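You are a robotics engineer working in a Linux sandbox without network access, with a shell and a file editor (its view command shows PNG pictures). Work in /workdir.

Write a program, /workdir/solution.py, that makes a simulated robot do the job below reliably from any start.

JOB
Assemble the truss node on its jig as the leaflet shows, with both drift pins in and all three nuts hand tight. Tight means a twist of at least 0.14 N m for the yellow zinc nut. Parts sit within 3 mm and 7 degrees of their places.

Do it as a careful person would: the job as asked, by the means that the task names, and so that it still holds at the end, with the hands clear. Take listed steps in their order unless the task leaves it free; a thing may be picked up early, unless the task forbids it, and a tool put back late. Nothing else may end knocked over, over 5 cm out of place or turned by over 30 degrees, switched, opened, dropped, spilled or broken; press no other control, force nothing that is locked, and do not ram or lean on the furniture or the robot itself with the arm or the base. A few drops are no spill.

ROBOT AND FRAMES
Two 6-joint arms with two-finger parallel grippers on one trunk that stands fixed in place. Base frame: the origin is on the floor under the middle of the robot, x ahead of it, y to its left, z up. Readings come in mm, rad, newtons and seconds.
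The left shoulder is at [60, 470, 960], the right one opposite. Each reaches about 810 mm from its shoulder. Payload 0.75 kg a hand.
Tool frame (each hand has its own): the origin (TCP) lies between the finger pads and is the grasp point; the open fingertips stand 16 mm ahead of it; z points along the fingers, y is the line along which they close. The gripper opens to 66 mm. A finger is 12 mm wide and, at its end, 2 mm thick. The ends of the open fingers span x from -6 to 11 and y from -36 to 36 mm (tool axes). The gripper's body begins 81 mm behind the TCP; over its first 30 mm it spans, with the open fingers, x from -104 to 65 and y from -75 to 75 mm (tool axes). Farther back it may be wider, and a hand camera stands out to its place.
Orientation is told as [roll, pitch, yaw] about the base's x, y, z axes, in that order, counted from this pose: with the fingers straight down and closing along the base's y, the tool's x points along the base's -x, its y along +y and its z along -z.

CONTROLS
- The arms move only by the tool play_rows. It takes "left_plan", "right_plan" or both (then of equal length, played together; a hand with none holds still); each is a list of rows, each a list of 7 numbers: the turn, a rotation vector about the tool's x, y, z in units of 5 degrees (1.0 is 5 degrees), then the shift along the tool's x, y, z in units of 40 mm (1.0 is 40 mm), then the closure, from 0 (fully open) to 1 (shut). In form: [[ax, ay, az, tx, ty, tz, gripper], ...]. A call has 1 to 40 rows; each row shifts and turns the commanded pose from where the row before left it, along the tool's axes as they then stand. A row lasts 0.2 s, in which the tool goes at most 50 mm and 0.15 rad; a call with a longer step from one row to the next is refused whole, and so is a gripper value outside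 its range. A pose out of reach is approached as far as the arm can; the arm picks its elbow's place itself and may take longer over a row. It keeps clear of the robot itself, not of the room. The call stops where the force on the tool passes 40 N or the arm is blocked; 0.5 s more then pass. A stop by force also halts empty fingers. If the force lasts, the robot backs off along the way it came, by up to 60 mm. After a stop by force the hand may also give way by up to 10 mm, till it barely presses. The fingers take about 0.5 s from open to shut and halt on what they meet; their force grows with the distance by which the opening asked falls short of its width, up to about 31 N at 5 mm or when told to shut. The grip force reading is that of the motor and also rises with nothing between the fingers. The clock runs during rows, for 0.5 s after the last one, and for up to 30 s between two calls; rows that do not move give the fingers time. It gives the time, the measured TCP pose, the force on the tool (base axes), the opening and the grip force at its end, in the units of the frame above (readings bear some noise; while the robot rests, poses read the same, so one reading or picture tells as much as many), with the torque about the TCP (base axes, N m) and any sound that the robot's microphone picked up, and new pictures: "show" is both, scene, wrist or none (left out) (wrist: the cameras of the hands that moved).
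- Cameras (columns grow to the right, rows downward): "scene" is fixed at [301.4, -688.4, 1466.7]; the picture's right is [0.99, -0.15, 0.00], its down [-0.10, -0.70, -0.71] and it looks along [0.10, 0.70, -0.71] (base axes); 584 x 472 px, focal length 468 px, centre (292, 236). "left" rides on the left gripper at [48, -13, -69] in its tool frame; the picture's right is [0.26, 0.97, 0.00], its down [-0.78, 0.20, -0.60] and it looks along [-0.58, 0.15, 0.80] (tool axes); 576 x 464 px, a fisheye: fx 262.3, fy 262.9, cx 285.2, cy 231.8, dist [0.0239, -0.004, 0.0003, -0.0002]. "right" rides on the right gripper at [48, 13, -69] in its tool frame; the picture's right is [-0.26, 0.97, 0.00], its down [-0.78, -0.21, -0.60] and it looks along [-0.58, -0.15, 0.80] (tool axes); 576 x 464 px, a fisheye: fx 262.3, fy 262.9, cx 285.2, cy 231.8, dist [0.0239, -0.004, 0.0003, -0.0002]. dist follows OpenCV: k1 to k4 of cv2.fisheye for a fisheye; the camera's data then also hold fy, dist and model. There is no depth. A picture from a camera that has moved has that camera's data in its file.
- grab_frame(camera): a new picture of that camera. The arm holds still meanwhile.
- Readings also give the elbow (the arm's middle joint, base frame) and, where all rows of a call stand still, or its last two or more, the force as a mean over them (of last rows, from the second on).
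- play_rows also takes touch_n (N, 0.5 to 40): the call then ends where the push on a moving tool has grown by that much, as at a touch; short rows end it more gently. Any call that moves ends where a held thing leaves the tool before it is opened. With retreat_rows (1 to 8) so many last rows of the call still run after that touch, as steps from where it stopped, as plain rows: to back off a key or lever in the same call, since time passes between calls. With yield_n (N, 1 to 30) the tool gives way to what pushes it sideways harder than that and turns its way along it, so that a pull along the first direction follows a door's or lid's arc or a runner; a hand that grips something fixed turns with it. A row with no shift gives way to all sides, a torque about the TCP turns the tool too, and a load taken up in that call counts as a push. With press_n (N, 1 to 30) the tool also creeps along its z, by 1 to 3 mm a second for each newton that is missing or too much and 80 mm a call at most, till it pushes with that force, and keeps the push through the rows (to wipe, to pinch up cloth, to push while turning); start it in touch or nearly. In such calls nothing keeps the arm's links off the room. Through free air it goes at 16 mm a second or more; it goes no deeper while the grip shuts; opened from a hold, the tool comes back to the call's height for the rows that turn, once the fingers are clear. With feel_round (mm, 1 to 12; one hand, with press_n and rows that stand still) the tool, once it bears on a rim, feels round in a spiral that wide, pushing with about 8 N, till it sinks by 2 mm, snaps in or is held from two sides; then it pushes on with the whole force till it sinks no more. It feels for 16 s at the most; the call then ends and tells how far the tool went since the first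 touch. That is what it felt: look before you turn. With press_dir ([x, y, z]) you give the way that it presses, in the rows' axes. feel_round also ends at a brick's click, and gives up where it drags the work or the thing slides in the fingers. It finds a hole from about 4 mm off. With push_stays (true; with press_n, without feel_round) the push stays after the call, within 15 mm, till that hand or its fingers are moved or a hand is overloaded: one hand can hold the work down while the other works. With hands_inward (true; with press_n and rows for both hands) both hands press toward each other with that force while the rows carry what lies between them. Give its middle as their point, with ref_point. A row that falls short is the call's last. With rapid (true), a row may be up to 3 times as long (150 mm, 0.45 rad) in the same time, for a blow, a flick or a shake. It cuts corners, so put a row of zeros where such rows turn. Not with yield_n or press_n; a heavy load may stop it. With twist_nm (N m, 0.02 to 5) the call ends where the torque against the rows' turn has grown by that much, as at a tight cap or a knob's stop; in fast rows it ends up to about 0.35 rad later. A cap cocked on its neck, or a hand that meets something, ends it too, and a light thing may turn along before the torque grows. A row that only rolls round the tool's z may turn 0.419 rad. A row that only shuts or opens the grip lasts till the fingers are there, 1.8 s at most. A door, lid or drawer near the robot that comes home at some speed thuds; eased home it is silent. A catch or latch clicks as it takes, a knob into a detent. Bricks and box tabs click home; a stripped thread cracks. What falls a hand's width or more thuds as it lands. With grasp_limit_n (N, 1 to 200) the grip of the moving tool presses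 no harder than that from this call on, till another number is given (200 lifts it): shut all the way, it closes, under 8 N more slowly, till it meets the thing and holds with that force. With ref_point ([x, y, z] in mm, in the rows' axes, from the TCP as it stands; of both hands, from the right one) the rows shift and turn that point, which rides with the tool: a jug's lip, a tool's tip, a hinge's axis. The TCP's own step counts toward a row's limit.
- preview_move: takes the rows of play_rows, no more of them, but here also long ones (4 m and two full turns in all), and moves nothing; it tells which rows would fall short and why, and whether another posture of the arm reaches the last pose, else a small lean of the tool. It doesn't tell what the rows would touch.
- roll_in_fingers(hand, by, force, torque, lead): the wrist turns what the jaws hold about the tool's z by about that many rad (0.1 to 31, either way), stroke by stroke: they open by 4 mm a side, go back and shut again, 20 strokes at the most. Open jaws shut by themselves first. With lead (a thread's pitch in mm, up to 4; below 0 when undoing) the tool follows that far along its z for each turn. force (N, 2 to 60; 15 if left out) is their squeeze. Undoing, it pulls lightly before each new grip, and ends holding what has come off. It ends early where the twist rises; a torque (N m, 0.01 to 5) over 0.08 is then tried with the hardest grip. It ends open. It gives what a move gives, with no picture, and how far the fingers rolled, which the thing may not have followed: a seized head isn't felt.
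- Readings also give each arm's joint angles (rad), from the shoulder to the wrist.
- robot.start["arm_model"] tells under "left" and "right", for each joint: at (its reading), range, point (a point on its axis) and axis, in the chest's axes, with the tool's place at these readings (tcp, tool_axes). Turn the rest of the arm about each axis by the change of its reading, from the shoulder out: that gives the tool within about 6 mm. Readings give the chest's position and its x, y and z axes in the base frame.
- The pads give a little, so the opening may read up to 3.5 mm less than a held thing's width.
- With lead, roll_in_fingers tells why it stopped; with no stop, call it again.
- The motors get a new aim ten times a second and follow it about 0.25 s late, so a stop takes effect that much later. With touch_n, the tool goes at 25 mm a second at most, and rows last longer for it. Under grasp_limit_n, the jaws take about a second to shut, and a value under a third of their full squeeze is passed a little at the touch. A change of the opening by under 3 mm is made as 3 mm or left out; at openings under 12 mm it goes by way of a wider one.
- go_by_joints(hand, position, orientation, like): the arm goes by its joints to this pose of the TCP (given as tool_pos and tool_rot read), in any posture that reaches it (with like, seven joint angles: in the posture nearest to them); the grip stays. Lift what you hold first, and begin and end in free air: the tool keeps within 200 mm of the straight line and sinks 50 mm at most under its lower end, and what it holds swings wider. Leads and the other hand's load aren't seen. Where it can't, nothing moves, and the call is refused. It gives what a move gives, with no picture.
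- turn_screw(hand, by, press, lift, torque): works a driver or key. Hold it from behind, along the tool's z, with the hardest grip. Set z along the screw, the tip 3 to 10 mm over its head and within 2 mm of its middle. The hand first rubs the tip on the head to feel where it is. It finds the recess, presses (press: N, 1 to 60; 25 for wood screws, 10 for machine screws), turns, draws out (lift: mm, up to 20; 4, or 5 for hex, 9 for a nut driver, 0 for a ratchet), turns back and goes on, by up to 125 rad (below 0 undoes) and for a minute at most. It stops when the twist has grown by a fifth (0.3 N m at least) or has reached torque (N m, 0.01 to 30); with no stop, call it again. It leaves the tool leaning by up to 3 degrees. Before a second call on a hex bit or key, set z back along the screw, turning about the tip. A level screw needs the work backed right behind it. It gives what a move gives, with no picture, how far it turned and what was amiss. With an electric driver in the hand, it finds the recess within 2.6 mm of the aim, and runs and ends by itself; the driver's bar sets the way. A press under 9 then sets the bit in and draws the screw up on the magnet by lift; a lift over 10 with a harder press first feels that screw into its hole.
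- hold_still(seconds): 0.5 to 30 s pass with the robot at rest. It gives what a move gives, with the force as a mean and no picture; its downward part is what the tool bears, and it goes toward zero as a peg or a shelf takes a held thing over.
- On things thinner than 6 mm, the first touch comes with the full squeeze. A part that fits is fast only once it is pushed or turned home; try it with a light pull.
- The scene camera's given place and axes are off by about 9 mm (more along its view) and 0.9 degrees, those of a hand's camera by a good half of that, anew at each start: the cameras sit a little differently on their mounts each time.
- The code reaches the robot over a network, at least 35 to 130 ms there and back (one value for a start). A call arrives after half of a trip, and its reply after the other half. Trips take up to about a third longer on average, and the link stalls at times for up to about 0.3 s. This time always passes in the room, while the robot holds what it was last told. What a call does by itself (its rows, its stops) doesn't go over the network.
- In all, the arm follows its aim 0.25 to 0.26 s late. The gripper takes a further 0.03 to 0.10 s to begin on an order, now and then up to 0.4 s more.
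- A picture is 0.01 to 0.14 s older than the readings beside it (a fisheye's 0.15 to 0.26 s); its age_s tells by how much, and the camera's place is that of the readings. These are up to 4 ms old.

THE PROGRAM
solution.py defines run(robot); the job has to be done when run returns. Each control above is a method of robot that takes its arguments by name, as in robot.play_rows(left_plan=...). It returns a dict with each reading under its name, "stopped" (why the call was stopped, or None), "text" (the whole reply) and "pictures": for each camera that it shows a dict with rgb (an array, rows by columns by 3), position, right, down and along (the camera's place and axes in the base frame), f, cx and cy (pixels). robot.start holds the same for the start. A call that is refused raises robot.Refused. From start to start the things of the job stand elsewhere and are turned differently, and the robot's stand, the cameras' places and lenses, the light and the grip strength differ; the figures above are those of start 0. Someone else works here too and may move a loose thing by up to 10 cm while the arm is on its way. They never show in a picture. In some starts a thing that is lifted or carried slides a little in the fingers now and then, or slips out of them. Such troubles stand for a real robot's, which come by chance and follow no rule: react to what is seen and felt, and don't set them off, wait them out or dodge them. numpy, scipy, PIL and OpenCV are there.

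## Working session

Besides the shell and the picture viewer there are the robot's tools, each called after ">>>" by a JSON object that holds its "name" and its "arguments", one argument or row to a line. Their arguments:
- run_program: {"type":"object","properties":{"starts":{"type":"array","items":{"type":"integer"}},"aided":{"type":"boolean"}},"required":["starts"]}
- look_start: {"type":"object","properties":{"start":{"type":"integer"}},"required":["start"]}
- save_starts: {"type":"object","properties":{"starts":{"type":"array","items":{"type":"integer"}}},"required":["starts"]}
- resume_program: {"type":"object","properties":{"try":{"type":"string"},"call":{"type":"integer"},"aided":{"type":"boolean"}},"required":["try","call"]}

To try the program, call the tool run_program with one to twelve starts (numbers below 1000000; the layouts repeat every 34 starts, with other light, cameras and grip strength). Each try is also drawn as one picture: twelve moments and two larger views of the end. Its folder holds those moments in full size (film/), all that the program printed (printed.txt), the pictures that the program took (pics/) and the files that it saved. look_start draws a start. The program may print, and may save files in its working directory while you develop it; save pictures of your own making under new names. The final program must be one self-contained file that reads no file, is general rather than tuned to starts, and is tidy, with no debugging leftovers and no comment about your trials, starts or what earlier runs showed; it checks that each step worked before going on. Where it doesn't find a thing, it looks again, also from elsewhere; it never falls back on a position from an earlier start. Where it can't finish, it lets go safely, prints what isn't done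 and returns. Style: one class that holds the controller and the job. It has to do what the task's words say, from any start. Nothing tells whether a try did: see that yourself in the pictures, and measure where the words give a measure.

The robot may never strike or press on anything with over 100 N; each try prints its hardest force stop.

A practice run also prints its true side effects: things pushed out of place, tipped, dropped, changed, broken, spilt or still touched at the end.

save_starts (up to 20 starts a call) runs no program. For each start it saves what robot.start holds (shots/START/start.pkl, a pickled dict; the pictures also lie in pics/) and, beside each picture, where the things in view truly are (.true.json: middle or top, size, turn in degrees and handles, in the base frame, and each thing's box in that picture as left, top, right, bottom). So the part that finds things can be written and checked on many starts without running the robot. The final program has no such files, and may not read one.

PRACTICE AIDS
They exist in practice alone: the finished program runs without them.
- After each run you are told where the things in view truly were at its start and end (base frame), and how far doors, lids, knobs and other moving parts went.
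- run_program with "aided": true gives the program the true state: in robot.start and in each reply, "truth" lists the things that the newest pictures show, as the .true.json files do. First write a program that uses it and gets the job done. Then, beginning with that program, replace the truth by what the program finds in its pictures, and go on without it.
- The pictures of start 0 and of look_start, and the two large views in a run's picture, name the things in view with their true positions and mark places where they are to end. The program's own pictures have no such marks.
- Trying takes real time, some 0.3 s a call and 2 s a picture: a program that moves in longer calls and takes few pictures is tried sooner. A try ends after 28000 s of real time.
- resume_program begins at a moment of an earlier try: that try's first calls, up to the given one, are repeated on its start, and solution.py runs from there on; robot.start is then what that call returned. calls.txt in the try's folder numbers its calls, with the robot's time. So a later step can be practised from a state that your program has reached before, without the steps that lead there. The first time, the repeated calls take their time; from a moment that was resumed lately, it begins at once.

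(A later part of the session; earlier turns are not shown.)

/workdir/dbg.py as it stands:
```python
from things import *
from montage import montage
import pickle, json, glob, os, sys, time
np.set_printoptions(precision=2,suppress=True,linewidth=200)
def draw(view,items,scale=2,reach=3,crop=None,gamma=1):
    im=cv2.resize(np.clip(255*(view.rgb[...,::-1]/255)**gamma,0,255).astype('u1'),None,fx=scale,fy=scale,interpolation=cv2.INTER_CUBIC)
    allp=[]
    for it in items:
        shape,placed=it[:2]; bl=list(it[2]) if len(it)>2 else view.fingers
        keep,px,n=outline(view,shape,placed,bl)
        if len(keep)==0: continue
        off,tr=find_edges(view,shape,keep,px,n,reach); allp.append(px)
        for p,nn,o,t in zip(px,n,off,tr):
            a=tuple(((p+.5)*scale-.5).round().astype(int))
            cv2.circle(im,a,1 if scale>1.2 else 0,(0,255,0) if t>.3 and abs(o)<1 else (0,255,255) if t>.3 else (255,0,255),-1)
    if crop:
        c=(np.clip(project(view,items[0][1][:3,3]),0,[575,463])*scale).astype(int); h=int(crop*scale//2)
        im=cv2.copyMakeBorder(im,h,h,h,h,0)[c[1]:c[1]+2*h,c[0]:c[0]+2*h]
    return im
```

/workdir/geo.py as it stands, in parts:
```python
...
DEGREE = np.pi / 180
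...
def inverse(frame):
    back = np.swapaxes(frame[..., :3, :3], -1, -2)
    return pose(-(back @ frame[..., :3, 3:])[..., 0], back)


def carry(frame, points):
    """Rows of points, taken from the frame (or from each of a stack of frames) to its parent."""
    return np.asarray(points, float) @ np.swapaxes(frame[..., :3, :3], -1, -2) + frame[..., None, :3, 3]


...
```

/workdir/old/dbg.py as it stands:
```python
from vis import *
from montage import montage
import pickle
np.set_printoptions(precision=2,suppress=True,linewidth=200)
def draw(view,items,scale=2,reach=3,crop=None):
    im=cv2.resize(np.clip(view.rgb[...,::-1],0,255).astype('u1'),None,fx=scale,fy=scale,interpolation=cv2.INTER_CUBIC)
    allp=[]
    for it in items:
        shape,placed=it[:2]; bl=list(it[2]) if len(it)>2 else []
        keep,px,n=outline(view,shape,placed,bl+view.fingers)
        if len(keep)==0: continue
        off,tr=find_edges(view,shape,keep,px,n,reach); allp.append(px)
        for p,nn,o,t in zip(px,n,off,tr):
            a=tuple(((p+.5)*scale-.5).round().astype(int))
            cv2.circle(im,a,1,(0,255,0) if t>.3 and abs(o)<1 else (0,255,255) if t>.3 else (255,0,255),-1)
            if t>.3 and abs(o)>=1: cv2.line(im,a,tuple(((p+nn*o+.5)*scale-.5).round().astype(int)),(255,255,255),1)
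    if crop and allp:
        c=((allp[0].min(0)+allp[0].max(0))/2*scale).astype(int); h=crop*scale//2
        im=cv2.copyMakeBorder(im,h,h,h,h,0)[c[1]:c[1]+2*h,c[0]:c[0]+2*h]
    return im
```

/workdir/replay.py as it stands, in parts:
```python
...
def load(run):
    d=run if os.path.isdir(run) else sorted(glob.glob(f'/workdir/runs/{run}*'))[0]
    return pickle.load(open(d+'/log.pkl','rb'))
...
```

```bash
cd /workdir && cat things.py arm.py
```

```text
from arm import *


# ---------------------------------------------------------------- the jig; its origin is under the chord's middle

TABLE = 740.0
PLATE_TOP, GUSSET_TOP, CHORD_TOP, STUD_TOP = 12.0, 36.0, 52.0, 58.5
TUBE_LINE, LEFT_LINE, RIGHT_LINE = rot_z(0.0), rot_z(45 * DEGREE), rot_z(-45 * DEGREE)
STUDS = [TUBE_LINE @ shift(75), LEFT_LINE @ shift(95), RIGHT_LINE @ shift(95)]
SOCKETS = [LEFT_LINE @ shift(225), RIGHT_LINE @ shift(195)]
PITCH = 1.75  # of the studs' thread
LEAD, FLAT = PITCH / (2 * np.pi), np.pi / 3  # how far a nut sinks in one rad; the angle from one flat to the next
THREAD = 10.0  # how far over its seat a nut catches the thread


def make_jig():
    plate = oblong(-29.6, 224.6, -195, 195)
    pieces = [
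        solid([ring(plate, 0), ring(plate, PLATE_TOP - 0.8), ring(plate - 0.8 * np.sign(plate), PLATE_TOP)], BLUE, 5),
        moved(prism(oblong(PLATE_TOP, CHORD_TOP, -24.9, 24.9, 1.7), -180, 180, RED, step=5),
              pose((0, 0, 0), [[0, 1, 0], [0, 0, 1], [1, 0, 0]])),
        prism([(24, -115), (59.7, -115), (101.7, -73), (101.7, 73), (59.7, 115), (24, 115)], 27.7, GUSSET_TOP, RED),
        block(188.3, 205.3, -25.5, 25.5, PLATE_TOP, 22, BLUE, creases=True),
        block(188.3, 205.3, 19.1, 25.5, 22, 40, BLUE, creases=True),
        block(188.3, 205.3, -25.5, -19.1, 22, 40, BLUE, creases=True)]
    stud = solid([ring(circle(radius, 16), z) for radius, z in ((5.95, GUSSET_TOP), (5.95, 55.5), (5.1, STUD_TOP))],
                 GREY, step=2.5, creases=True)
    pieces += [moved(stud, frame) for frame in STUDS]
    for x, y, _ in place_of(np.array(SOCKETS)):
        pieces += [block(x - 18.8, x + 18.8, y - 18.8, y + 18.8, PLATE_TOP, GUSSET_TOP, BLUE, creases=True),
                   bore(6.75, PLATE_TOP, GUSSET_TOP, BLUE, (x, y))]
    return join(*pieces)


def jig_probe(shape):
    spots = grid(np.arange(-20, 220, 17), np.arange(-187, 190, 22))
    red = distance(ring(spots, 32), shape.hulls[1:3]) < -4
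    blue = distance(ring(spots, 32), shape.hulls[1:3]) > 15
    around = thinned(block(-45, 240, -210, 210, 0, 1, step=10).points, 25)
    return make_probe(np.vstack([ring(spots[red], GUSSET_TOP), ring(spots[blue], PLATE_TOP)]),
                      np.repeat([RED, BLUE], [red.sum(), blue.sum()]), around, BLUE)


JIG = Record(shape=make_jig())
JIG.probe = jig_probe(JIG.shape)
JIG_COLOUR = np.array([4.62, 4.73, 4.82])  # the mean of the logarithms of its blue and its red in white light

# The leaflet leans back from its front edge, where its origin is.
LEAFLET = Record(
    shape=solid([ring(oblong(0, 195, -212, 212), 0), ring(oblong(132, 140, -212, 212), 268)], GREY, 20),
    probe=make_probe(
        [(z / 2, y, z) for z in (5, 20, 60, 130, 200) for y in np.linspace(-204, 204, 9)], GREY,
        [(-10, y, 0) for y in np.linspace(-200, 200, 12)] + [(z / 2, y, z) for y in (-225, 225) for z in (3, 20, 60)],
        GREY),
    seats=[])


# ---------------------------------------------------------------- the parts; z is along a part's hole or a pin

def grip(at, tilt, depth=TIP[2], offset=TIP[0]):
    """The tool's pose when it closes along y on the point at, which lies this far along the fingers."""
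    return shift(*at) @ rot_y(tilt) @ DOWN @ shift(-offset, 0, -depth)


def flat_grips(width, bottom, limit, edge=0.0, cost=0.0, base=np.eye(4)):
    """Grips on a flat part with the fingertips' lower corner at the height bottom: pose, width and cost of each.

    In a tilted grip that corner comes nearer to the part's middle by edge.
    """
    grips = []
    for tilt in np.arange(-limit, limit + 1, 5) * DEGREE:
        toward = np.clip(tilt / (10 * DEGREE), -1, 1) * edge
        height = bottom + 5 * np.abs(np.sin(tilt)) - toward * np.sin(tilt)
        grips.append((base @ grip((0, 0, height), tilt, offset=TIP[0] - toward), width, cost + (tilt / 0.5) ** 2))
    return grips


def make_grips(grips):
    frames, widths, costs = (np.array(column) for column in zip(*grips))
    return Record(frames=frames, widths=widths, costs=costs)


def make_kind(name, count, paint, shape, holes, mass, twins, variants, stances, grips):
    """A kind of part.

    holes: their places along x. twins: turns that leave the part as it was. variants: turns that its paint alone
    hardly shows. stances: ways it may lie, each with the lowest and highest its middle may be over the table.
    """
    corners = np.vstack([hull.corners for hull in shape.hulls])
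    half, random = corners.max(0), np.random.default_rng(0)
    cloud = random.uniform(-half - 7, half + 7, (20000, 3))
    outside = distance(cloud, shape.hulls)
    level = np.abs(cloud[:, 2]) < (2 if holes else np.inf)
    metal = level & (outside < -0.7) & np.all([length(cloud[:, :2] - (x, 0)) > 6.8 for x in holes], axis=0)
    probe = make_probe(cloud[metal][:60], paint, cloud[level & (outside > 3) & (outside < 7)][:60], paint)
    end = (half[0] - 20, 0, 0) if half[0] > 20 else (0, 0, max(0.6 * half[2], 15))
    return Record(name=name, count=count, paint=paint, shape=shape, mass=mass, twins=twins, variants=variants,
                  holes=holes, stances=stances, grips=make_grips(grips), half=half, ends=np.outer((1, -1), end), probe=probe,
                  area=4 * np.sort(half)[1:].prod(), points=thinned(np.vstack([corners, shape.points]), 5))


def either_way_up(frames):
    return np.concatenate([frames, rot_x(np.pi) @ frames])


def make_tube():
    tab = prism([(-80, -17), (-77, -19.9), (-3, -19.9), (-3, 19.9), (-77, 19.9), (-80, 17)], -3.9, 3.9, RED,
                creases=True)
    pipe = moved(prism(circle(16.85, 40), -20, 80, RED, creases=True), rot_y(np.pi / 2))
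    grips = [(shift(10) @ rot_x(roll) @ rot_z(flip) @ grip((0, 0, 0), tilt, depth, 2.5), 33.7,
              (tilt / 0.6) ** 2 + roll ** 2 + 1.5 * (depth > 6))
             for roll in np.arange(-60, 61, 10) * DEGREE for tilt in np.arange(-40, 41, 10) * DEGREE
             for flip in (0, np.pi) for depth in (6, 11)]
    variants = (rot_z(turns(2))[:, None] @ rot_x(np.array([0, -35, 35]) * DEGREE)).reshape(-1, 4, 4)
    return make_kind('tube strut', 1, RED, join(tab, pipe, bore(6.75, -3.9, 3.9, RED, (-60, 0))), [-60], 0.42,
                     rot_x(turns(2)), variants, [(rot_x(roll * DEGREE), 15, 50) for roll in (-38, 0, 38)], grips)


def make_brace(name, paint, half, mass):
    holes = [20 - half, half - 20]
    shape = join(prism(oblong(0.2 - half, half - 0.2, -19.8, 19.8, 3), -3.95, 3.95, paint),
                 *(bore(6.85, -3.95, 3.95, paint, (x, 0)) for x in holes))
    return make_kind(name, 1, paint, shape, holes, mass, either_way_up(rot_z(turns(2))), rot_z(turns(1)),
                     [(np.eye(4), 3, 58)], flat_grips(40, -6.0, 45) + flat_grips(40, -3.2, 45, cost=0.3))


def make_pin():
    shape = solid([ring(circle(radius, 16), z) for radius, z in ((3.9, -42.5), (6.3, -27.5), (6.3, 27.5), (3.9, 42.5))],
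                  DARK, step=2)
    end_on = 35 * DEGREE  # at this tilt the hand's camera looks along the pin
    grips = [(grip((0, 0, station), tilt, depth, 2.5), 12.6,
              (tilt + 0.4) ** 2 + 2 * ramp(abs(tilt - end_on), 0.7, 0.2) + (depth > 7) * 0.3 + abs(station - 14) / 100)
             for station in (4, 14, 22) for depth in (7, 13) for tilt in np.arange(-70, 71, 10) * DEGREE]
    return make_kind('drift pin', 2, DARK, shape, [], 0.07, rot_z(turns(24)), rot_z(turns(1)),
                     [(np.eye(4), 52, 55), (rot_y(np.pi / 2), 5, 58)], grips)


def make_washer():
    shape = join(prism(circle(14.05), -1.5, 1.5, GREY, creases=True), bore(6.4, -1.5, 1.5, GREY))
    return make_kind('washer', 3, GREY, shape, [0], 0.01, either_way_up(rot_z(turns(24))), rot_z(turns(1)),
                     [(np.eye(4), 1, 55)], flat_grips(28, -3.5, 30, 2.5) + flat_grips(28, -1.4, 30, 2.5, 0.5))


def make_nut():
    shape = join(prism(circle(10.95, 6), -4.9, 4.9, ZINC, step=2, creases=True), bore(5.9, -4.9, 4.9, ZINC))
    grips = flat_grips(19, -3.0, 35, 1.5) + flat_grips(21.9, -3.0, 55, 1.5, 3.0, rot_z(np.pi / 6))
    grips += flat_grips(19, -3.0, 20, 0, 0.7, shift(3.5)) + flat_grips(19, -3.0, 20, 0, 0.7, shift(-3.5))
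    return make_kind('nut', 3, ZINC, shape, [0], 0.015, either_way_up(rot_z(turns(6))), rot_z(turns(18)[:3]),
                     [(np.eye(4), 4, 20), (np.eye(4), 20, 64), (rot_x(np.pi / 2), 8, 25)], grips)


TUBE, PIN, WASHER, NUT = make_tube(), make_pin(), make_washer(), make_nut()
LONG_BRACE, SHORT_BRACE = make_brace('long brace', GREY, 85, 0.41), make_brace('short brace', YELLOW, 70, 0.33)
KINDS = [LONG_BRACE, SHORT_BRACE, WASHER, TUBE, PIN, NUT]
SPANNER = make_grips(flat_grips(19, -1.8, 35, 1.5))  # grips on a nut that is on its stud

# The wooden stands hardly show on the wooden table; they are placed by the parts on their seats.
HOLDER = Record(shape=join(block(-110.5, 114.5, -85, 85, 0, 10), block(54, 114.5, -85, 85, 10, 40),
                           block(-3, 3, -80, 80, 10, 18)),
                seats=[(WASHER, (0, y, 19.5)) for y in (-58, 0, 58)] + [(PIN, (85, y, 52.5)) for y in (-40, 40)])
REST = Record(shape=join(block(-125, 125, -100, 100, 0, 8), block(-122, 41, 40, 50, 8, 21),
                         block(-122, 41, -50, -40, 8, 21), block(53, 122, -45, -35, 8, 21)),
              seats=[(LONG_BRACE, (-85, 0, 25)), (SHORT_BRACE, (0, 0, 25))])


def make_steps():
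    """The leaflet's steps: each part's place on the jig, the stud or socket it meets, and how far down it slides.

    frames: poses in which it may be brought there, at these costs; a brace that leans a little drops flat.
    turn: how far it is turned to catch the thread. shows: whether it stands out from what it lies on.
    """
    def step(name, kind, line, along, height, axis, entry):
        frame, rolls = line @ shift(along, 0, height), np.array([0, -4, 4, -8, 8] if 'brace' in name else [0])
        return Record(name=name, kind=kind, frame=frame, axis=axis @ shift(z=55), entry=entry,
                      frames=frame @ (kind.variants if kind is NUT else rot_x(rolls * DEGREE)),
                      costs=np.abs(rolls)[:, None] * 0.45, turn=40 * DEGREE * (kind is NUT), shows=name != 'left washer')

    steps = [step('tube strut', TUBE, TUBE_LINE, 135, 40, STUDS[0], 22.5),
             step('long brace', LONG_BRACE, LEFT_LINE, 160, 40, STUDS[1], 22.5),
             step('short brace', SHORT_BRACE, RIGHT_LINE, 145, 40, STUDS[2], 22.5)]
    steps += [step(side + ' drift pin', PIN, socket, 0, 54.5, socket, 32)
              for side, socket in zip(('left', 'right'), SOCKETS)]
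    for kind, height, entry in ((WASHER, 45.5, 14.5), (NUT, 52, 11.5)):
        steps += [step(f'{side} {kind.name}', kind, stud, 0, height, stud, entry)
                  for side, stud in zip(('middle', 'left', 'right'), STUDS)]
    return steps


def make_spots(kind):
    """Where a part may be put down, on the chord or on the table before it: poses on the jig and their costs."""
    stances, headings, rows = [rot_y(np.pi / 2 * (kind is PIN))], turns(16), [(0, CHORD_TOP, 0)]
    if kind is TUBE:
        stances, headings = rot_x(np.array([0, -35, 35]) * DEGREE), np.array([-105, -90, -75, 75, 90, 105]) * DEGREE
        rows = [(-78, 0, 0)]
    elif kind is WASHER or kind is NUT:
        headings, rows = turns(12)[:2], rows + [(-68, 0, 0.5)]
    spots = [(shift(x, y, z + kind.half[1 if kind is PIN else 2]) @ rot_z(yaw) @ stance,
              cost + np.sin(yaw) ** 2 * (kind is PIN) + abs(stance[2, 1]))
             for x, z, cost in rows for y in np.arange(-150, 151, 20) for yaw in headings for stance in stances]
    return np.array([frame for frame, _ in spots]), np.array([cost for _, cost in spots])
from vis import *


# ---------------------------------------------------------------- the arms

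DOWN = rot_y(np.pi)
UPPER_ARM, ELBOW_OFFSET, FOREARM, HAND = 300.0, 59.5, 300.0, 199.72
ELBOW_BEND = np.arctan2(ELBOW_OFFSET, UPPER_ARM)
JOINTS_LOW = np.array([-1.2, -0.9, 0.55, -2.4, 0.15, -2.88])
JOINTS_HIGH = np.array([1.6, 1.19, 2.6, 2.4, 2.1, 2.88])
TIP = np.array([3.4, 0, 15.8])
WIDEST = 66.0
SHOULDER_LIMIT = 14.6  # N m: with more weight on it the shoulder can hold and lower the arm, but not lift it


def forward(arm, joints):
    """The tool's pose at these joint angles (or at each row of them)."""
    waist, shoulder, elbow, roll, pitch, spin = np.moveaxis(joints, -1, 0)
    return (shift(*arm.shoulder) @ rot_z(-arm.side * waist) @ rot_y(shoulder) @ shift(ELBOW_OFFSET, 0, UPPER_ARM)
            @ rot_y(elbow) @ shift(z=FOREARM) @ rot_z(-arm.side * roll) @ rot_y(pitch) @ rot_z(-arm.side * spin)
            @ shift(z=HAND))


def backward(arm, tool):
    """Joint angles for tool poses, elbow up; a pose out of reach gives an elbow just beyond its limit."""
    wrist = place_of(tool) - HAND * tool[..., :3, 2] - arm.shoulder
    upper = np.hypot(UPPER_ARM, ELBOW_OFFSET)
    cosine = (length(wrist) ** 2 - upper ** 2 - FOREARM ** 2) / (2 * upper * FOREARM)
    bend = np.arccos(np.clip(cosine, -1, np.cos(JOINTS_LOW[2] - ELBOW_BEND - 0.07)))
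    bearing = np.arctan2(wrist[..., 1], wrist[..., 0])
    upper_pitch = (np.arctan2(length(wrist[..., :2]), wrist[..., 2])
                   - np.arctan2(FOREARM * np.sin(bend), upper + FOREARM * np.cos(bend)))
    rest = rot_y(-upper_pitch - bend) @ rot_z(-bearing) @ tool
    return np.stack([-arm.side * bearing, upper_pitch - ELBOW_BEND, bend + ELBOW_BEND,
                     -arm.side * np.arctan2(rest[..., 1, 2], rest[..., 0, 2]),
                     np.arccos(np.clip(rest[..., 2, 2], -1, 1)),
                     -arm.side * np.arctan2(rest[..., 2, 1], -rest[..., 2, 0])], -1)


def tool_jacobian(arm, joints):
    """The tool's twist, in its own axes, for a change of each joint."""
    tools = forward(arm, joints + np.vstack([np.zeros(6), 1e-5 * np.eye(6)]))
    return to_twist(inverse(tools[0]) @ tools[1:]).T * 1e5


def weights(arm, joints, mass):
    """The torques on the joints, in N m, from the arm's own weight and from a mass in kg at the tool."""
    joints = joints[..., None, :] + np.vstack([np.zeros(6), 1e-5 * np.eye(6)])
    tools = forward(arm, joints)
    elbow = UPPER_ARM * np.cos(joints[..., 1]) - ELBOW_OFFSET * np.sin(joints[..., 1])
    wrist, tool = tools[..., 2, 3] - HAND * tools[..., 2, 2], tools[..., 2, 3]
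    return [981 * (lumps[..., 1:] - lumps[..., :1]) for lumps in (1.16 * elbow + 1.135 * wrist + 0.46 * tool, mass * tool)]


def shoulder_load(arm, joints, mass):
    return -sum(weights(arm, joints, mass))[..., 1]


def sag(arm, joints):
    """How far the motors' aims must lead the joints to bear the weight."""
    own, load = weights(arm, joints, arm.load)
    return (own * (0, 2.15, 1.7, 5, 5, 0) + load * (0, 4.5, 6, 10, 10, 0)) / 1000


def friction(arm, joints):
    """How much further the aims must lead to make the joints move."""
    borne = np.abs(sum(weights(arm, joints, arm.load)))
    return arm.stickiness * ((2.4, 0, 0, 2.3, 2.5, 2.5) + borne * (0, 1.55, 1.5, 2.5, 2.5, 0) + 0.2) / 1000


def read_joints(arm, reply):
    """Joint angles from a reply, sharpened by the tool's pose, which is given more finely."""
    joints = np.delete(reply[arm.name + '_joint angles'], 2)
    axes = Rotation.from_euler('xyz', reply[arm.name + '_tool_rot']).as_matrix()
    error = to_twist(inverse(forward(arm, joints)) @ pose(reply[arm.name + '_tool_pos'], axes) @ DOWN)
    weight = np.repeat([0.01, 1], 3)
    rows = np.vstack([tool_jacobian(arm, joints) * weight[:, None], np.eye(6)])
    return joints + np.linalg.lstsq(rows, np.r_[error * weight, np.zeros(6)], rcond=None)[0]


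def strain(joints):
    """Cost of a posture: it rises near the limits and near a straight elbow or wrist, and is endless beyond them."""
    room = np.minimum(joints - JOINTS_LOW, JOINTS_HIGH - joints)
    closeness = ramp(room, np.array([0.2, 0.1, 0.3, 1.2, 0.4, 0.5]), 0)
    cost = (closeness ** 2 + 4 * closeness ** 10).sum(-1)
    return np.where((room > 0).all(-1), cost + 0.03 * np.abs(joints[..., 5]), np.inf)


def make_finger():
    """The finger on the tool's +y side, shut: a wedge with a round bulge at its root, and the carriage behind."""
    wedge = solid([ring([(-22.7, 6.0), (19.5, 6.0), (19.7, 27.5), (-22.7, 27.5)], -42),
                   ring([(-1.6, 0.07), (8.45, 0.07), (8.25, 1.9), (-1.6, 1.9)], TIP[2])], DARK, step=2)
    across, along = circle(1.0).T
    bulge = solid([np.c_[16.35 + 9.85 * across, 6.85 - along, -50.15 + 9.85 * along],
                   np.c_[16.35 + 11.05 * across, 25.2 + 1.2 * across - 0.35 * along, -50.15 + 11.05 * along]], DARK)
    bulge.paint = np.where(bulge.points[:, 0] > 17, DARK, BLUE)
    out = join(wedge, bulge)
    out.hulls += solid([ring(oblong(-28, 27, 8, 26), -85), ring(oblong(-23, 20, 6, 26), -42)], DARK).hulls
    return out


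FINGER = make_finger()
FINGER_POINTS = np.vstack([FINGER.hulls[0].corners, thinned(FINGER.points[FINGER.points[:, 2] > -15], 5),
                           thinned(FINGER.points[FINGER.points[:, 2] <= -15], 12)])
BODY_POINTS = np.vstack([grid((-30, 0, 35), np.linspace(-75, 75, 7), [-78]), grid((-106, -80, -55), (-42, 0, 42), [-81]),
                         grid((38, 66), (-34, 0, 34), [-60]), grid((-106, 66), (-50, 50), [-135])])


def fingers(width):
    return join(moved(FINGER, shift(y=width / 2)), moved(FINGER, shift(y=-width / 2) @ np.diag([1.0, -1, 1, 1])))


def hand_points(widths):
    """Points on the hand at this opening, or at each of these."""
    finger = FINGER_POINTS + np.multiply.outer(widths, (0, 0.5, 0))[..., None, :]
    body = np.broadcast_to(BODY_POINTS, np.shape(widths) + BODY_POINTS.shape)
    return np.concatenate([finger, finger * (1, -1, 1), body], -2)


def finger_probe(width):
    """Points on the fingers' edges, set a little inward, and points in the air round their tips."""
    shape = fingers(width)
    outward = unit(shape.face_a + shape.face_b)
    wedge = (shape.paint == DARK) & (shape.points[:, 2] > -38)
    around = (shape.points + 3 * outward)[wedge & (shape.points[:, 2] > -15)]
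    return make_probe(thinned((shape.points - outward)[wedge], 4), DARK, thinned(around, 3), DARK)
```

```bash
cd /workdir && cat dev.py show.py views.py replay.py tmp/p2.py tmp/p4.py
```

```text
import pickle, time, traceback, io, glob
RESUME = None
SHARED = {k: globals()[k] for k in ('JIG', 'LEAFLET', 'HOLDER', 'REST', 'TUBE', 'PIN', 'WASHER', 'NUT', 'LONG_BRACE', 'SHORT_BRACE')}
class Saver(pickle.Pickler):
    def persistent_id(s, o): return next((k for k, v in SHARED.items() if v is o), None) if type(o) is Record else None
class Loader(pickle.Unpickler):
    def persistent_load(s, k): return SHARED[k]
class Logged:
    def __init__(s, robot):
        s.r = robot; s.start = robot.start; s.Refused = robot.Refused; s.job = None
        s.log = [dict(name='start', k={}, o=s.strip(robot.start))]
    def strip(s, o):
        o = dict(o)
        o['pictures'] = {c: {**{k: v for k, v in p.items() if k != 'rgb'}, 'png': cv2.imencode('.png', p['rgb'], [16, 1])[1].tobytes()} for c, p in (o.get('pictures') or {}).items()}
        return o
    def note(s, what, **k): s.log.append(dict(name='note', what=what, **k))
    def __getattr__(s, name):
        def call(**k):
            j = s.job
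            state = {a.name: dict(aim=a.aim, drift=a.drift, offsets=a.offsets.copy(), held=a.held.kind.name if a.held else None) for a in j.arms} if j else None
            stack = [f.name for f in traceback.extract_stack()[:-1] if f.filename == __file__] if '__file__' in globals() else [f.name for f in traceback.extract_stack()[-9:-1]]
            try: o = getattr(s.r, name)(**k)
            except Exception as e:
                s.log.append(dict(name='refused', k=k, e=str(e))); raise
            s.log.append(dict(name=name, k=k, o=s.strip(o), state=state, stack=stack, cpu=time.process_time()))
            return o
        return call
def run(robot):
    r = Logged(robot)
    try:
        r.job = Job(r)
        if RESUME: r.job.restore(*RESUME)
        r.job.run()
    except Exception:
        print(traceback.format_exc()[-900:])
    finally:
        pickle.dump(r.log, open('log.pkl', 'wb'))
class Job(TrussJob):
    def note(s, what, **k): s.robot.note(what, **k)
    def match(s, view, kind, guess, doubt, blockers):
        s.fit = super().match(view, kind, guess, doubt, blockers)
        return s.fit
    def examine(s, *a, **k):
        s.trial = super().examine(*a, **k); return s.trial
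    def snap(s, arm):
        v = super().snap(arm); v.index = sum(e['name'] != 'note' for e in getattr(s.robot, 'log', [0])) - 1; s.lastview = v; return v
    def look(s, arm):
        before = s.tool(arm); v = super().look(arm); d = to_twist(inverse(before) @ s.tool(arm))
        s.note('jig', view=v.index, arm=arm.name, share=s.fit.share, count=s.fit.count, placed=s.fit.placed, change=d, camera=arm.camera, frame=v.frame, jig=s.jig.frame)
        return v
    def see_held(s, arm):
        before = arm.held.frame; super().see_held(arm); v = s.lastview; f = s.fit
        s.note('held', view=v.index, kind=arm.held.kind.name, share=f.share, count=f.count, placed=inverse(arm.camera) @ arm.held.frame, change=to_twist(arm.held.frame @ inverse(before)), width=arm.width, frame=arm.held.frame)
    def confirm(s, arm, part, doubt):
        before = part.frame; super().confirm(arm, part, doubt); v = s.lastview
        s.note('inspect', view=v.index, kind=part.kind.name, share=s.fit.share, count=s.fit.count, placed=inverse(v.frame) @ part.frame, change=place_of(part.frame) - place_of(before), frame=part.frame, onjig=inverse(s.jig.frame) @ part.frame, confirm=True)
    def proof_twist(s, arm, axis):
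        t = super().proof_twist(arm, axis); s.note('proof', twist=round(t, 2), width=arm.width); print('twist', round(t, 2)); return t
    def plan_strokes(s, nut):
        m = super().plan_strokes(nut); s.note('strokes', arm=m.arm.name, cost=round(m.cost, 2), tilt=round(lean(m.grip) / DEGREE), span=round(m.span / DEGREE)); return m
    def enter(s, move, aside):
        r = super().enter(move, aside); s.note('enter', ok=bool(r), aside=aside); return r
    def recover(s):
        s.note('mishap'); super().recover()
    def inspect(s, view, part):
        before = part.frame
        try: super().inspect(view, part)
        finally:
            v = s.lastview; t = s.trial
            s.note('inspect', view=v.index, kind=part.kind.name, share=t.share, count=t.count, placed=inverse(v.frame) @ t.frame, change=place_of(t.frame) - place_of(before), frame=t.frame, onjig=inverse(s.jig.frame) @ t.frame)
    def go(s, arm, tool, *a, **k):
        super().go(arm, tool, *a, **k)
        s.note('go', by=traceback.extract_stack()[-2].name, miss=s.miss(arm, tool, carry(tool, [TIP])[0]), turn=to_twist(inverse(tool) @ s.tool(arm))[3:], z=tool[2, 3])
    def follow(s, arm, way, *a, **k):
        q0 = arm.joints; super().follow(arm, way, *a, **k)
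        s.note('follow', arm=arm.name, q0=q0, way=np.atleast_2d(way), q=arm.joints, aim=arm.aim, drift=arm.drift, load=arm.load, by=traceback.extract_stack()[-2].name, free=k.get('free', a[2] if len(a) > 2 else True))
    def plan(s, part, step, arms, near=None):
        t = time.process_time(); m = super().plan(part, step, arms, near)
        if not hasattr(m, 'arm'): s.note('noplan', kind=part.kind.name); return m
        s.note('plan', kind=part.kind.name, held=bool(part.arm), arm=m.arm.name, cost=m.cost, step=m.step.name if m.step else None, target=m.target, tool=m.tool, took=time.process_time() - t)
        return m
    def find_parts(s, views, kinds):
        super().find_parts(views, kinds)
        s.note('parts', parts=[(p.kind.name, p.frame, p.share) for p in s.parts], jig=s.jig.frame)
    base = 0
    def calls(s): return s.base + sum(e['name'] not in ('note', 'refused') for e in s.robot.log) - 1
    def checkpoint(s, label):
        b = io.BytesIO(); Saver(b).dump({k: v for k, v in vars(s).items() if k not in ('robot', 'lastview', 'base', 'fit', 'trial') and not callable(v)})
        s.note('checkpoint', label=label, call=s.calls(), state=b.getvalue())
    def restore(s, run, call):
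        log = pickle.load(open(glob.glob(f'/workdir/runs/{run}*/log.pkl')[0], 'rb'))
        e = next(e for e in log if e.get('what') == 'checkpoint' and e['call'] == call)
        fresh = s.arms; vars(s).update(Loader(io.BytesIO(e['state'])).load()); s.base = call
        for a, f in zip(s.arms, fresh): vars(a).update({**vars(f), **vars(a)})
    def attempt(s, step):
        s.checkpoint(step.name); return super().attempt(step)
from replay import *
def show(run, first=0, last=999):
    log=load(run); i=-1
    for e in log:
        if e['name']!='note': i+=1
        if not first<=i<=last: continue
        if e['name']=='note':
            w=e['what']
            if w=='jig': print(f"   jig v{e['view']} share {e['share']:.2f} n {e['count']:.0f} change {e['change'][:3]} {e['change'][3:]/DEGREE}")
            elif w=='held': print(f"   held {e['kind']} v{e['view']} share {e['share']:.2f} n {e['count']:.0f} change {e['change'][:3]} {e['change'][3:]/DEGREE} w {e['width']}")
            elif w=='inspect': print(f"   inspect {e['kind']} v{e['view']} share {e['share']:.2f} n {e['count']:.0f} change {e['change']} at {e['frame'][:3,3]} onjig {e['onjig'][:3,3]} yaw {heading(e['onjig'])/DEGREE:.1f} lean {lean(e['onjig'])/DEGREE:.1f}")
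            elif w=='go' and '-q' in sys.argv: pass
            elif w=='go': print(f"   go {e['by']} miss {e['miss']} turn {e['turn']/DEGREE} z {e['z']:.1f}")
            elif w=='plan': print(f"   plan {e['kind']} held {e['held']} {e['arm']} cost {e['cost']:.2f} -> {e['step']} {e['target'][:3,3]} toolz {e['tool'][:3,2]} took {e['took']:.1f}")
            elif w=='parts': print('   parts', [(k,f[:3,3].round().tolist(),round(s,2)) for k,f,s in e['parts']])
            elif w=='follow': pass
            elif w=='checkpoint': print('==',e['label'],'call',e['call'],'index',i)
            else: print('  ',w,{k:v for k,v in e.items() if k not in('name','what')})
        elif e['name']=='refused': print(i,'refused',e['e'][:200])
        elif e['name']!='start' and ('-v' in sys.argv or e['o'].get('stopped')):
            o=e['o']; h=next((h for h in('left','right') if h+'_plan' in e['k']),e['k'].get('hand'))
            if h: print(i,e['name'],'/'.join(e['stack'][-4:]),len(e['k'].get(h+'_plan',[])),'t',o['t'],h,o[h+'_tool_pos'],'w',o[h+'_width'],'F',o[h+'_contact_force'],o['stopped'] or '')
if __name__=='__main__':
    a=[x for x in sys.argv[1:] if x[0]!='-']; show(a[0],*map(int,a[1:]))
"""views.py RUN idx...: draws the notes' fits on these views -> tmp/o.png"""
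from replay import *
KN={k.name:k for k in KINDS}
def views(run, idx, scale=1.0, crop=None, cols=2):
    log=load(run); calls=[e for e in log if e['name']!='note']; ims=[]
    for i in idx:
        o=full(calls[i]['o']); cam=list(o['pictures'])[0]; v=make_view(o['pictures'][cam]); items=[]
        for e in log:
            if e['name']=='note' and e.get('view')==i:
                if e['what']=='jig' and not crop: items.append((JIG.shape,inverse(e['frame'])@e['jig'] if 0 else e['placed']))
                elif 'kind' in e: items.insert(0,(KN[e['kind']].shape,e['placed']))
        im=draw(v,items,scale,crop=crop if items else None,gamma=0.8); cv2.putText(im,str(i),(5,20),0,0.7,(255,255,255),2); ims.append(im)
    h=max(i.shape[0] for i in ims); w=max(i.shape[1] for i in ims)
    ims=[cv2.copyMakeBorder(i,0,h-i.shape[0],0,w-i.shape[1],0) for i in ims]
    while len(ims)%cols and len(ims)>cols: ims.append(ims[0]*0)
    cv2.imwrite('tmp/o.png',np.vstack([np.hstack(ims[k:k+cols]) for k in range(0,len(ims),cols)]))
if __name__=='__main__':
    opt=dict(a[1:].split('=') for a in sys.argv if a[0]=='-'); a=[x for x in sys.argv[1:] if x[0]!='-']
    views(a[0],[int(x) for x in a[1:]],float(opt.get('s',1)),int(opt.get('crop',0)) or None,int(opt.get('c',2)))
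from dbg import *
from job import *
def load(run):
    d=run if os.path.isdir(run) else sorted(glob.glob(f'/workdir/runs/{run}*'))[0]
    return pickle.load(open(d+'/log.pkl','rb'))
def full(o):
    o=dict(o); o['pictures']={c:{**p,'rgb':cv2.imdecode(np.frombuffer(p['png'],'u1'),1)} for c,p in o['pictures'].items()}
    return o
class End(BaseException): pass
class Replay:
    class Refused(Exception): pass
    def __init__(s,log,stop=None):
        s.calls=[e for e in log if e['name']!='note']; s.start=full(s.calls[0]['o']); s.i=0; s.stop=stop or len(s.calls)
    def note(s,*a,**k): pass
    def __getattr__(s,name):
        def call(**k):
            s.i+=1
            if s.i>=s.stop: raise End('end of log')
            e=s.calls[s.i]
            if e['name']!=name: raise End(f'diverged at {s.i}: {name} vs {e["name"]}')
            return full(e['o'])
        return call
NAMES={'tube strut':'tube strut','long brace':'long flat brace','short brace':'short flat brace','drift pin':'drift pin','washer':'large washer','nut':'yellow zinc nut'}
def truth(start):
    out={}
    for f in glob.glob(f'/workdir/shots/{start%34}/pics/*.true.json'):
        for t in json.load(open(f))['things']: out[(t['name'],tuple(t['centre']))]=t
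    return list(out.values())
from replay import *
import io
exec(open('dev.py').read().split('class Logged')[0])
def restore(run, call=None):
    log=load(run); e=next(e for e in log if e.get('what')=='checkpoint' and (call is None or e['call']==call))
    j=TrussJob(Replay(log)); vars(j).update(Loader(io.BytesIO(e['state'])).load()); return j
if __name__=='__main__':
  for run in ('019_start20','019_start11'):
    j=restore(run); t=next(p for p in j.parts if p.kind is TUBE); print(run, t.frame.round(2), j.jig.frame[:3,3], [(b.kind is LEAFLET, b.frame[:3,3].round(), heading(b.frame)) for b in j.furniture])
    print([x for x in truth(int(run[9:])) if 'tube' in x['name'] or 'rest' in x['name']])
    for arm in j.arms:
        for name,f in (('src',t.frame),('dst',j.jig.frame@make_steps()[0].frame)):
            a=j.holds(arm,TUBE,f[None],TUBE.grips)[0][0]; b=j.holds(arm,TUBE,f[None],TUBE.grips,j.obstacles(t))[0][0]
            print(arm.name,name,np.isfinite(a).sum(),a.min(),np.isfinite(b).sum(),b.min())
__import__('sys').path.append('tmp')
from p2 import *
for run,k in (('026_start0',0),('026_start11',7),('026_start15',2),('026_start20',5)):
    call=[e['call'] for e in load(run) if e.get('what')=='checkpoint'][-1]
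    j=restore(run,call); arm=next(a for a in j.arms if a.held); part=arm.held; step=make_steps()[k]
    print(run,to_twist(part.frame@DOWN*1)[:3].round(1),'tipz in part',carry(inverse(part.frame),[(-1.6,0,15.8),(8.4,0,15.8)]).round(1).tolist(), 'tool y', inverse(part.frame)[:3,1].round(2))
    g=Record(frames=inverse(part.frame)[None],widths=np.array([part.width]))
    print('  ',j.holds(arm,part.kind,j.jig.frame@step.frames,g)[0].T,j.holds(arm,part.kind,j.jig.frame@step.frames,g,j.obstacles(part))[0].T)
```

```bash
cd /workdir && cat > tmp/w1.py <<'EOF'
from replay import *
import collections
W=collections.defaultdict(list)
for d in sorted(glob.glob('runs/02[0-6]*')):
    try: log=load(d)
    except Exception: continue
    last=None
    for e in log:
        if e.get('what')=='held':
            f=e['frame']; tips=carry(inverse(f),[(-1.6,0,15.8),(8.4,0,15.8)])
            if last!=e['kind'] : W[e['kind']].append((d[5:],round(e['width'],1),tips[:,2].round(1).tolist(),round(e['change'][4]/DEGREE,1)))
            last=e['kind']
        if e.get('what')=='inspect': last=None
for k,v in W.items():
    print(k)
    for x in v: print('   ',*x)
EOF
python tmp/w1.py
```

```text
nut
    021_start0 18.0 [-0.0, -1.5] -1.6
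    022_start0 18.0 [-0.9, -2.3] -2.2
    026_start0 18.0 [-2.4, -4.0] -0.6
tube strut
    026_start0 33.3 [-10.6, -7.2] 0.2
    026_start0 36.2 [-1.5, 7.2] -29.6
    026_start11 33.4 [-1.9, -1.0] -0.1
    026_start11 33.6 [-6.9, -11.3] -0.0
    026_start15 33.4 [-3.8, -0.0] -0.1
    026_start15 33.1 [-8.5, -11.5] 0.1
    026_start20 33.5 [-5.5, 0.5] 0.5
    026_start20 33.5 [-7.4, -10.5] 0.1
long brace
    026_start11 39.6 [-6.4, -6.4] 0.2
    026_start15 39.6 [-2.7, -3.6] 0.2
    026_start15 39.6 [4.4, -2.0] -0.1
    026_start20 39.7 [-5.9, -5.1] 0.0
short brace
    026_start11 39.6 [-2.1, -6.3] 0.0
    026_start15 39.6 [-3.5, -5.1] -0.2
    026_start20 39.7 [-4.4, -4.3] -0.2
    026_start20 39.7 [-4.0, -4.0] 0.1
drift pin
    026_start11 12.0 [14.3, 9.5] -1.1
    026_start11 12.0 [13.4, 8.5] -0.6
    026_start11 12.0 [7.5, 2.7] -0.5
    026_start20 12.1 [24.3, 15.7] -0.9
    026_start20 12.1 [4.9, 1.7] -0.7
washer
    026_start11 26.0 [-1.3, -2.9] -0.5
    026_start11 25.2 [-0.8, -0.5] -1.6
    026_start11 25.0 [-0.9, -1.7] -0.3
    026_start11 26.4 [-1.6, -0.7] -0.1
    026_start11 24.8 [1.8, -3.2] -0.1
    026_start20 26.7 [-1.7, -2.5] -0.1
    026_start20 26.4 [-0.6, -1.3] -0.6
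    026_start20 25.1 [-1.9, -6.0] -5.5
```

```bash
cd /workdir && cat vis.py
```

```text
from geo import *


# ---------------------------------------------------------------- pictures

def make_view(picture, gains=1):
    """A fisheye picture with its lens and the camera's pose as the robot gives it."""
    axes = Rotation.from_matrix(np.array([picture['right'], picture['down'], picture['along']]).T).as_matrix()
    return Record(rgb=cv2.GaussianBlur(picture['rgb'].astype(np.float32), (0, 0), 0.7) * gains,
                  centre=np.array([picture['cx'], picture['cy']]), focal=np.array([picture['f'], picture['fy']]),
                  bend=np.r_[picture['dist'][::-1], 1], frame=pose(picture['position'], axes),
                  fingers=[], paints=None, open=None)


def project(view, points):
    """Pixels of points given in the camera's frame."""
    radius = np.maximum(np.hypot(points[..., 0], points[..., 1]), 1e-9)
    angle = np.arctan2(radius, points[..., 2])
    bent = angle * np.polyval(view.bend, np.minimum(angle, 1.6) ** 2)
    return points[..., :2] * (bent / radius)[..., None] * view.focal + view.centre


def rays(view, pixels):
    """Directions of pixels in the camera's frame."""
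    flat = (np.asarray(pixels, float) - view.centre) / view.focal
    angle = bent = length(flat)[..., None]
    for _ in range(5):
        angle = bent / np.polyval(view.bend, angle ** 2)
    return np.concatenate([unit(flat) * np.sin(angle), np.cos(angle)], -1)


def sample(image, pixels):
    pixels = np.asarray(pixels, np.float32)
    return cv2.remap(image, pixels[..., 0], pixels[..., 1], cv2.INTER_LINEAR, borderMode=cv2.BORDER_REPLICATE)


def in_picture(view, pixels, border=4):
    height, width = view.rgb.shape[:2]
    inside = ((pixels > border) & (pixels < (width - 1 - border, height - 1 - border))).all(-1)
    return inside & (length(pixels - view.centre) < 283 - border)


def paints(rgb):
    """How much each colour looks like each paint, from 0 to 1, along a new last axis."""
    logs, bright = np.log(rgb + 4), rgb.max(-1)
    red, blue = logs[..., 0] - logs[..., 1], logs[..., 2] - logs[..., 1]
    return np.stack([
        ramp(blue - red, 0.3, 0.6) * ramp(blue, 0.0, 0.12) * ramp(bright, 35, 55),
        ramp(red + 0.6 * blue, 0.2, 0.34) * ramp(bright, 40, 60),
        ramp(-blue, 0.55, 0.75) * ramp(bright, 70, 100),
        np.maximum(ramp(-blue - 0.8 * np.maximum(red, -0.15), 0.22, 0.42), ramp(-blue, 0.55, 0.7)) * ramp(bright, 25, 40),
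        ramp(np.hypot(red - 0.03, blue + 0.03), 0.27, 0.15) * ramp(bright, 45, 70),
        1 - ramp(bright, 50, 85),
        ramp(np.hypot(red - 0.26, 0.7 * (blue + 0.35)), 0.22, 0.14) * ramp(bright, 45, 70)], -1)


def uncovered(view, hulls, margin):
    """Which pixels lie within the lens's rim and show none of these hulls, given in the camera's frame."""
    height, width = view.rgb.shape[:2]
    pixels = np.stack(np.meshgrid(np.arange(1.5, width, 4), np.arange(1.5, height, 4)), -1)
    behind = hidden(np.zeros(3), 2000 * rays(view, pixels.reshape(-1, 2)), hulls, margin)
    free = in_picture(view, pixels, 3) & ~behind.reshape(pixels.shape[:2])
    return cv2.resize(free.astype(np.float32), (width, height)) > 0.9


def paint_maps(view):
    """The paints of each pixel, and which pixels count: not those of the fingers."""
    if view.paints is None:
        view.paints = paints(view.rgb)
    if view.open is None:
        view.open = uncovered(view, view.fingers, 1.0)
    return view.paints, view.open


def pixels_at(view, points):
    """Rows and columns of those of the points, given in the base frame, that fall on pixels which count."""
    pixels = project(view, carry(inverse(view.frame), points))
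    columns, rows = np.round(pixels[in_picture(view, pixels, 12)]).astype(int).T
    free = paint_maps(view)[1][rows, columns]
    return rows[free], columns[free]


def colours_at(view, points, paint):
    """The colours of those of the points that show this paint."""
    pixels = pixels_at(view, points)
    return view.rgb[pixels][view.paints[pixels][:, paint] > 0.5]


def paint_share(views, points, paint):
    """The share of the points that show this paint, or about a half if the views show few of them."""
    values = np.concatenate([paint_maps(view)[0][pixels_at(view, points)][:, paint] for view in views])
    return (values.sum() + 1) / (len(values) + 2)


def without(view, hulls, margin=2.0):
    """A copy of the view in which the pixels of these hulls, given in the base frame, don't count."""
    free = paint_maps(view)[1] & uncovered(view, moved_hulls(hulls, inverse(view.frame)), margin)
    return Record(**{**vars(view), 'open': free})


# ---------------------------------------------------------------- finding things by their paint

def make_probe(inside, paint, around=np.zeros((0, 3)), around_paint=BLUE):
    """Points that should show their paint, and points round them that should not."""
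    return Record(points=np.vstack([inside, around]),
                  paint=np.r_[np.broadcast_to(paint, len(inside)), np.broadcast_to(around_paint, len(around))],
                  weight=np.r_[np.full(len(inside), 1 / len(inside)), np.full(len(around), -1 / max(len(around), 1))])


def evidence(views, kind, poses):
    """How well the paints of the kind's probe show at each pose, summed over the views: 1 for each perfect match."""
    total, probe = np.zeros(len(poses)), kind.probe
    for view in views:
        maps, free = paint_maps(view)
        pixels = project(view, carry(inverse(view.frame) @ poses, probe.points))
        columns, rows = (np.clip(pixels[..., i] + 0.5, 0, free.shape[1 - i] - 1).astype(int) for i in (0, 1))
        value = (maps[rows, columns, probe.paint] - 0.2 * (probe.weight > 0)) * free[rows, columns]
        total += value @ probe.weight / 0.8
    return total


def overlap(views, kind, poses):
    """For each pose: the pixels within the kind's silhouette that show its paint, less those that don't."""
    total = np.zeros(len(poses))
    for view in views:
        maps, free = paint_maps(view)
        corners = [project(view, carry(inverse(view.frame) @ poses, hull.corners)) for hull in kind.shape.hulls]
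        low = np.clip(np.hstack(corners).min((0, 1)), 0, np.array(free.shape[::-1]) - 1).astype(int)
        high = np.maximum(np.hstack(corners).max((0, 1)).astype(int), low) + 1
        window = np.s_[low[1]:high[1], low[0]:high[0]]
        gain = (2 * maps[window][..., kind.paint] - 1) * free[window]
        for index, pieces in enumerate(zip(*(np.round(piece - low).astype(np.int32) for piece in corners))):
            mask = np.zeros(gain.shape, np.uint8)
            for piece in pieces:
                cv2.fillConvexPoly(mask, cv2.convexHull(piece), 1)
            total[index] += cv2.mean(gain, mask)[0] * cv2.countNonZero(mask)
    return total


def climb(rate, views, kind, start, doubt, random, rounds=6, count=150):
    """The pose near the start that rates best, by evidence or by overlap, and its rating."""
    best, score = start, rate(views, kind, start[None])[0]
    for _ in range(rounds):
        twists = random.normal(size=(count, 6)) @ np.linalg.cholesky(doubt).T
        scores = rate(views, kind, start @ from_twist(twists))
        leaders = np.argsort(-scores)[:count // 8]
        if scores[leaders[0]] > score:
            best, score = start @ from_twist(twists[leaders[0]]), scores[leaders[0]]
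        start = start @ from_twist(twists[leaders].mean(0))
        doubt = 0.25 * doubt + 0.75 * twists[leaders].T @ twists[leaders] / len(leaders)
    return best, score


def painted_spots(view, paint, low, high, area, count, random):
    """Points between two heights behind each patch of this paint that could be part of a thing of this area."""
    maps, free = paint_maps(view)
    _, _, stats, centres = cv2.connectedComponentsWithStats(((maps[..., paint] > 0.5) & free).astype(np.uint8))
    eye, sizes = place_of(view.frame), stats[1:, cv2.CC_STAT_AREA]
    dip = -(rays(view, centres[1:]) @ view.frame[2, :3])
    seen = sizes * ((eye[2] - low) / np.maximum(dip, 0.1) / view.focal[0]) ** 2
    patches = np.repeat(1 + np.flatnonzero((dip > 0.3) & (sizes >= 12) & (seen > area / 12) & (seen < 4 * area)), count)
    pixels = centres[patches] + stats[patches, 2:4] * random.normal(0, 0.12, (len(patches), 2))
    directions = rays(view, pixels) @ view.frame[:3, :3].T
    return eye + directions * ((random.uniform(low, high, len(patches)) - eye[2]) / directions[:, 2])[:, None]


# ---------------------------------------------------------------- fitting things to their edges

def outline(view, shape, placed, blockers=()):
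    """The shape's edge points that the camera can see, their pixels and the outward normals in the picture."""
    eye = place_of(inverse(placed))
    sight = unit(eye - shape.points)
    front_a, front_b = (sight * shape.face_a).sum(1), (sight * shape.face_b).sum(1)
    rim = (front_a > 0) != (front_b > 0)
    keep = np.flatnonzero(rim | shape.crease & (front_a > 0))
    points = carry(placed, shape.points[keep])
    pixels = project(view, points)
    seen = in_picture(view, pixels) & (points[:, 2] > 5)
    keep, points, pixels = keep[seen], points[seen], pixels[seen]
    seen = ~hidden(eye, shape.points[keep] + 0.3 * sight[keep], shape.hulls, -0.05)
    seen &= ~hidden(np.zeros(3), points * 0.99, blockers, 0.5)
    keep, points, pixels = keep[seen], points[seen], pixels[seen]
    ahead = project(view, points + 0.1 * shape.tangent[keep] @ placed[:3, :3].T) - pixels
    normals = unit(ahead[:, ::-1] * (1, -1))
    outward = np.where(rim[keep, None] & ~shape.crease[keep, None], shape.face_a[keep] + shape.face_b[keep],
                       np.where(front_a[keep, None] > 0, shape.face_b[keep], shape.face_a[keep]))
    outside = project(view, points + 0.1 * outward @ placed[:3, :3].T) - pixels
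    return keep, pixels, normals * np.sign((outside * normals).sum(1))[:, None]


def edge_scores(view, shape, keep, pixels, normals, reach):
    """How well each half-pixel step along each normal looks like that edge."""
    steps = np.arange(-2 * reach - 5, 2 * reach + 6) * 0.5
    line = pixels[:, None] + normals[:, None] * steps[:, None]
    side = normals[:, None, ::-1] * (1, -1)
    rgb = (sample(view.rgb, line + side) + sample(view.rgb, line) + sample(view.rgb, line - side)) / 3
    kinds = paints(rgb)
    own = np.take_along_axis(kinds, shape.paint[keep, None, None], 2)[..., 0]
    slope = length(rgb[:, 7:-3] - rgb[:, 3:-7])
    strength = slope / (slope + 12 + 0.1 * rgb[:, 5:-5].max(2))
    differs = np.where(shape.crease[keep, None], 1 - 0.4 * own[:, 10:],
                       (1 - own[:, 10:]) * (1 - 0.8 * kinds[:, 10:, DARK]))
    score = strength * own[:, :-10] * differs * in_picture(view, line[:, 5:-5], 2)
    return steps[5:-5], score, slope


def find_edges(view, shape, keep, pixels, normals, reach):
    """Distance along each normal to the best matching edge, and how far to trust it."""
    steps, score, slope = edge_scores(view, shape, keep, pixels, normals, reach + 1)
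    peak = (slope[:, 1:-1] >= slope[:, :-2]) & (slope[:, 1:-1] > slope[:, 2:])
    score = score[:, 1:-1] * peak
    best = (score * np.exp(-0.5 * (steps[1:-1] / (0.8 * reach)) ** 2)).argmax(1)
    rows = np.arange(len(best))
    before, at, after = (slope[rows, best + i] for i in range(3))
    offset = steps[best + 1] + 0.25 * (after - before) / np.maximum(2 * at - before - after, 1e-3)
    return np.clip(offset, -reach - 1, reach + 1), ramp(score[rows, best], 0.08, 0.45)


def edge_jacobian(view, placed, points, normals):
    """Change of each point's distance along its normal with a twist of the shape."""
    inside = carry(placed, points)
    base = project(view, inside)
    slope = np.stack([((project(view, inside + 0.01 * axis) - base) * normals).sum(1) * 100
                      for axis in placed[:3, :3].T], 1)
    return np.c_[slope, np.cross(points, slope)]


def track(view, shape, guess, doubt, blockers=(), reaches=(12, 8, 5, 3, 2), start=None):
    """Fits the shape's pose in the camera's frame to the picture's edges, from a guess with this covariance."""
    placed, prior = guess if start is None else start, np.linalg.inv(doubt)
    fit = Record(placed=guess, doubt=doubt, count=0.0, share=0.0, seen=0)
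    for reach in reaches:
        keep, pixels, normals = outline(view, shape, placed, blockers)
        if len(keep) < 6:
            break
        offset, trust = find_edges(view, shape, keep, pixels, normals, reach)
        jacobian = edge_jacobian(view, placed, shape.points[keep], normals)
        away, step = to_twist(inverse(placed) @ guess), np.zeros(6)
        for width in np.geomspace(reach, max(0.5, reach / 6), 5):
            weight = trust / (1 + ((offset - jacobian @ step) / width) ** 2) ** 2
            weight /= (width + 0.3) ** 2 * max(1, np.sqrt(weight.sum() / 25))
            after = np.linalg.inv((jacobian.T * weight) @ jacobian + prior)
            step = after @ ((jacobian.T * weight) @ offset + prior @ away)
        placed = placed @ from_twist(step)
        count = (trust * (np.abs(offset - jacobian @ step) < 1)).sum()
        fit = Record(placed=placed, doubt=after, count=count, share=count / len(keep), seen=len(keep))
    return fit


def absorb(doubt, slope, expected, guess, fit):
    """Kalman step of a state that moves a shape's pose by this slope: its change and its new covariance."""
    gain = doubt @ slope.T @ np.linalg.inv(expected)
    after = doubt - gain @ (expected - fit.doubt) @ gain.T
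    return gain @ to_twist(inverse(guess) @ fit.placed), (after + after.T) / 2
```

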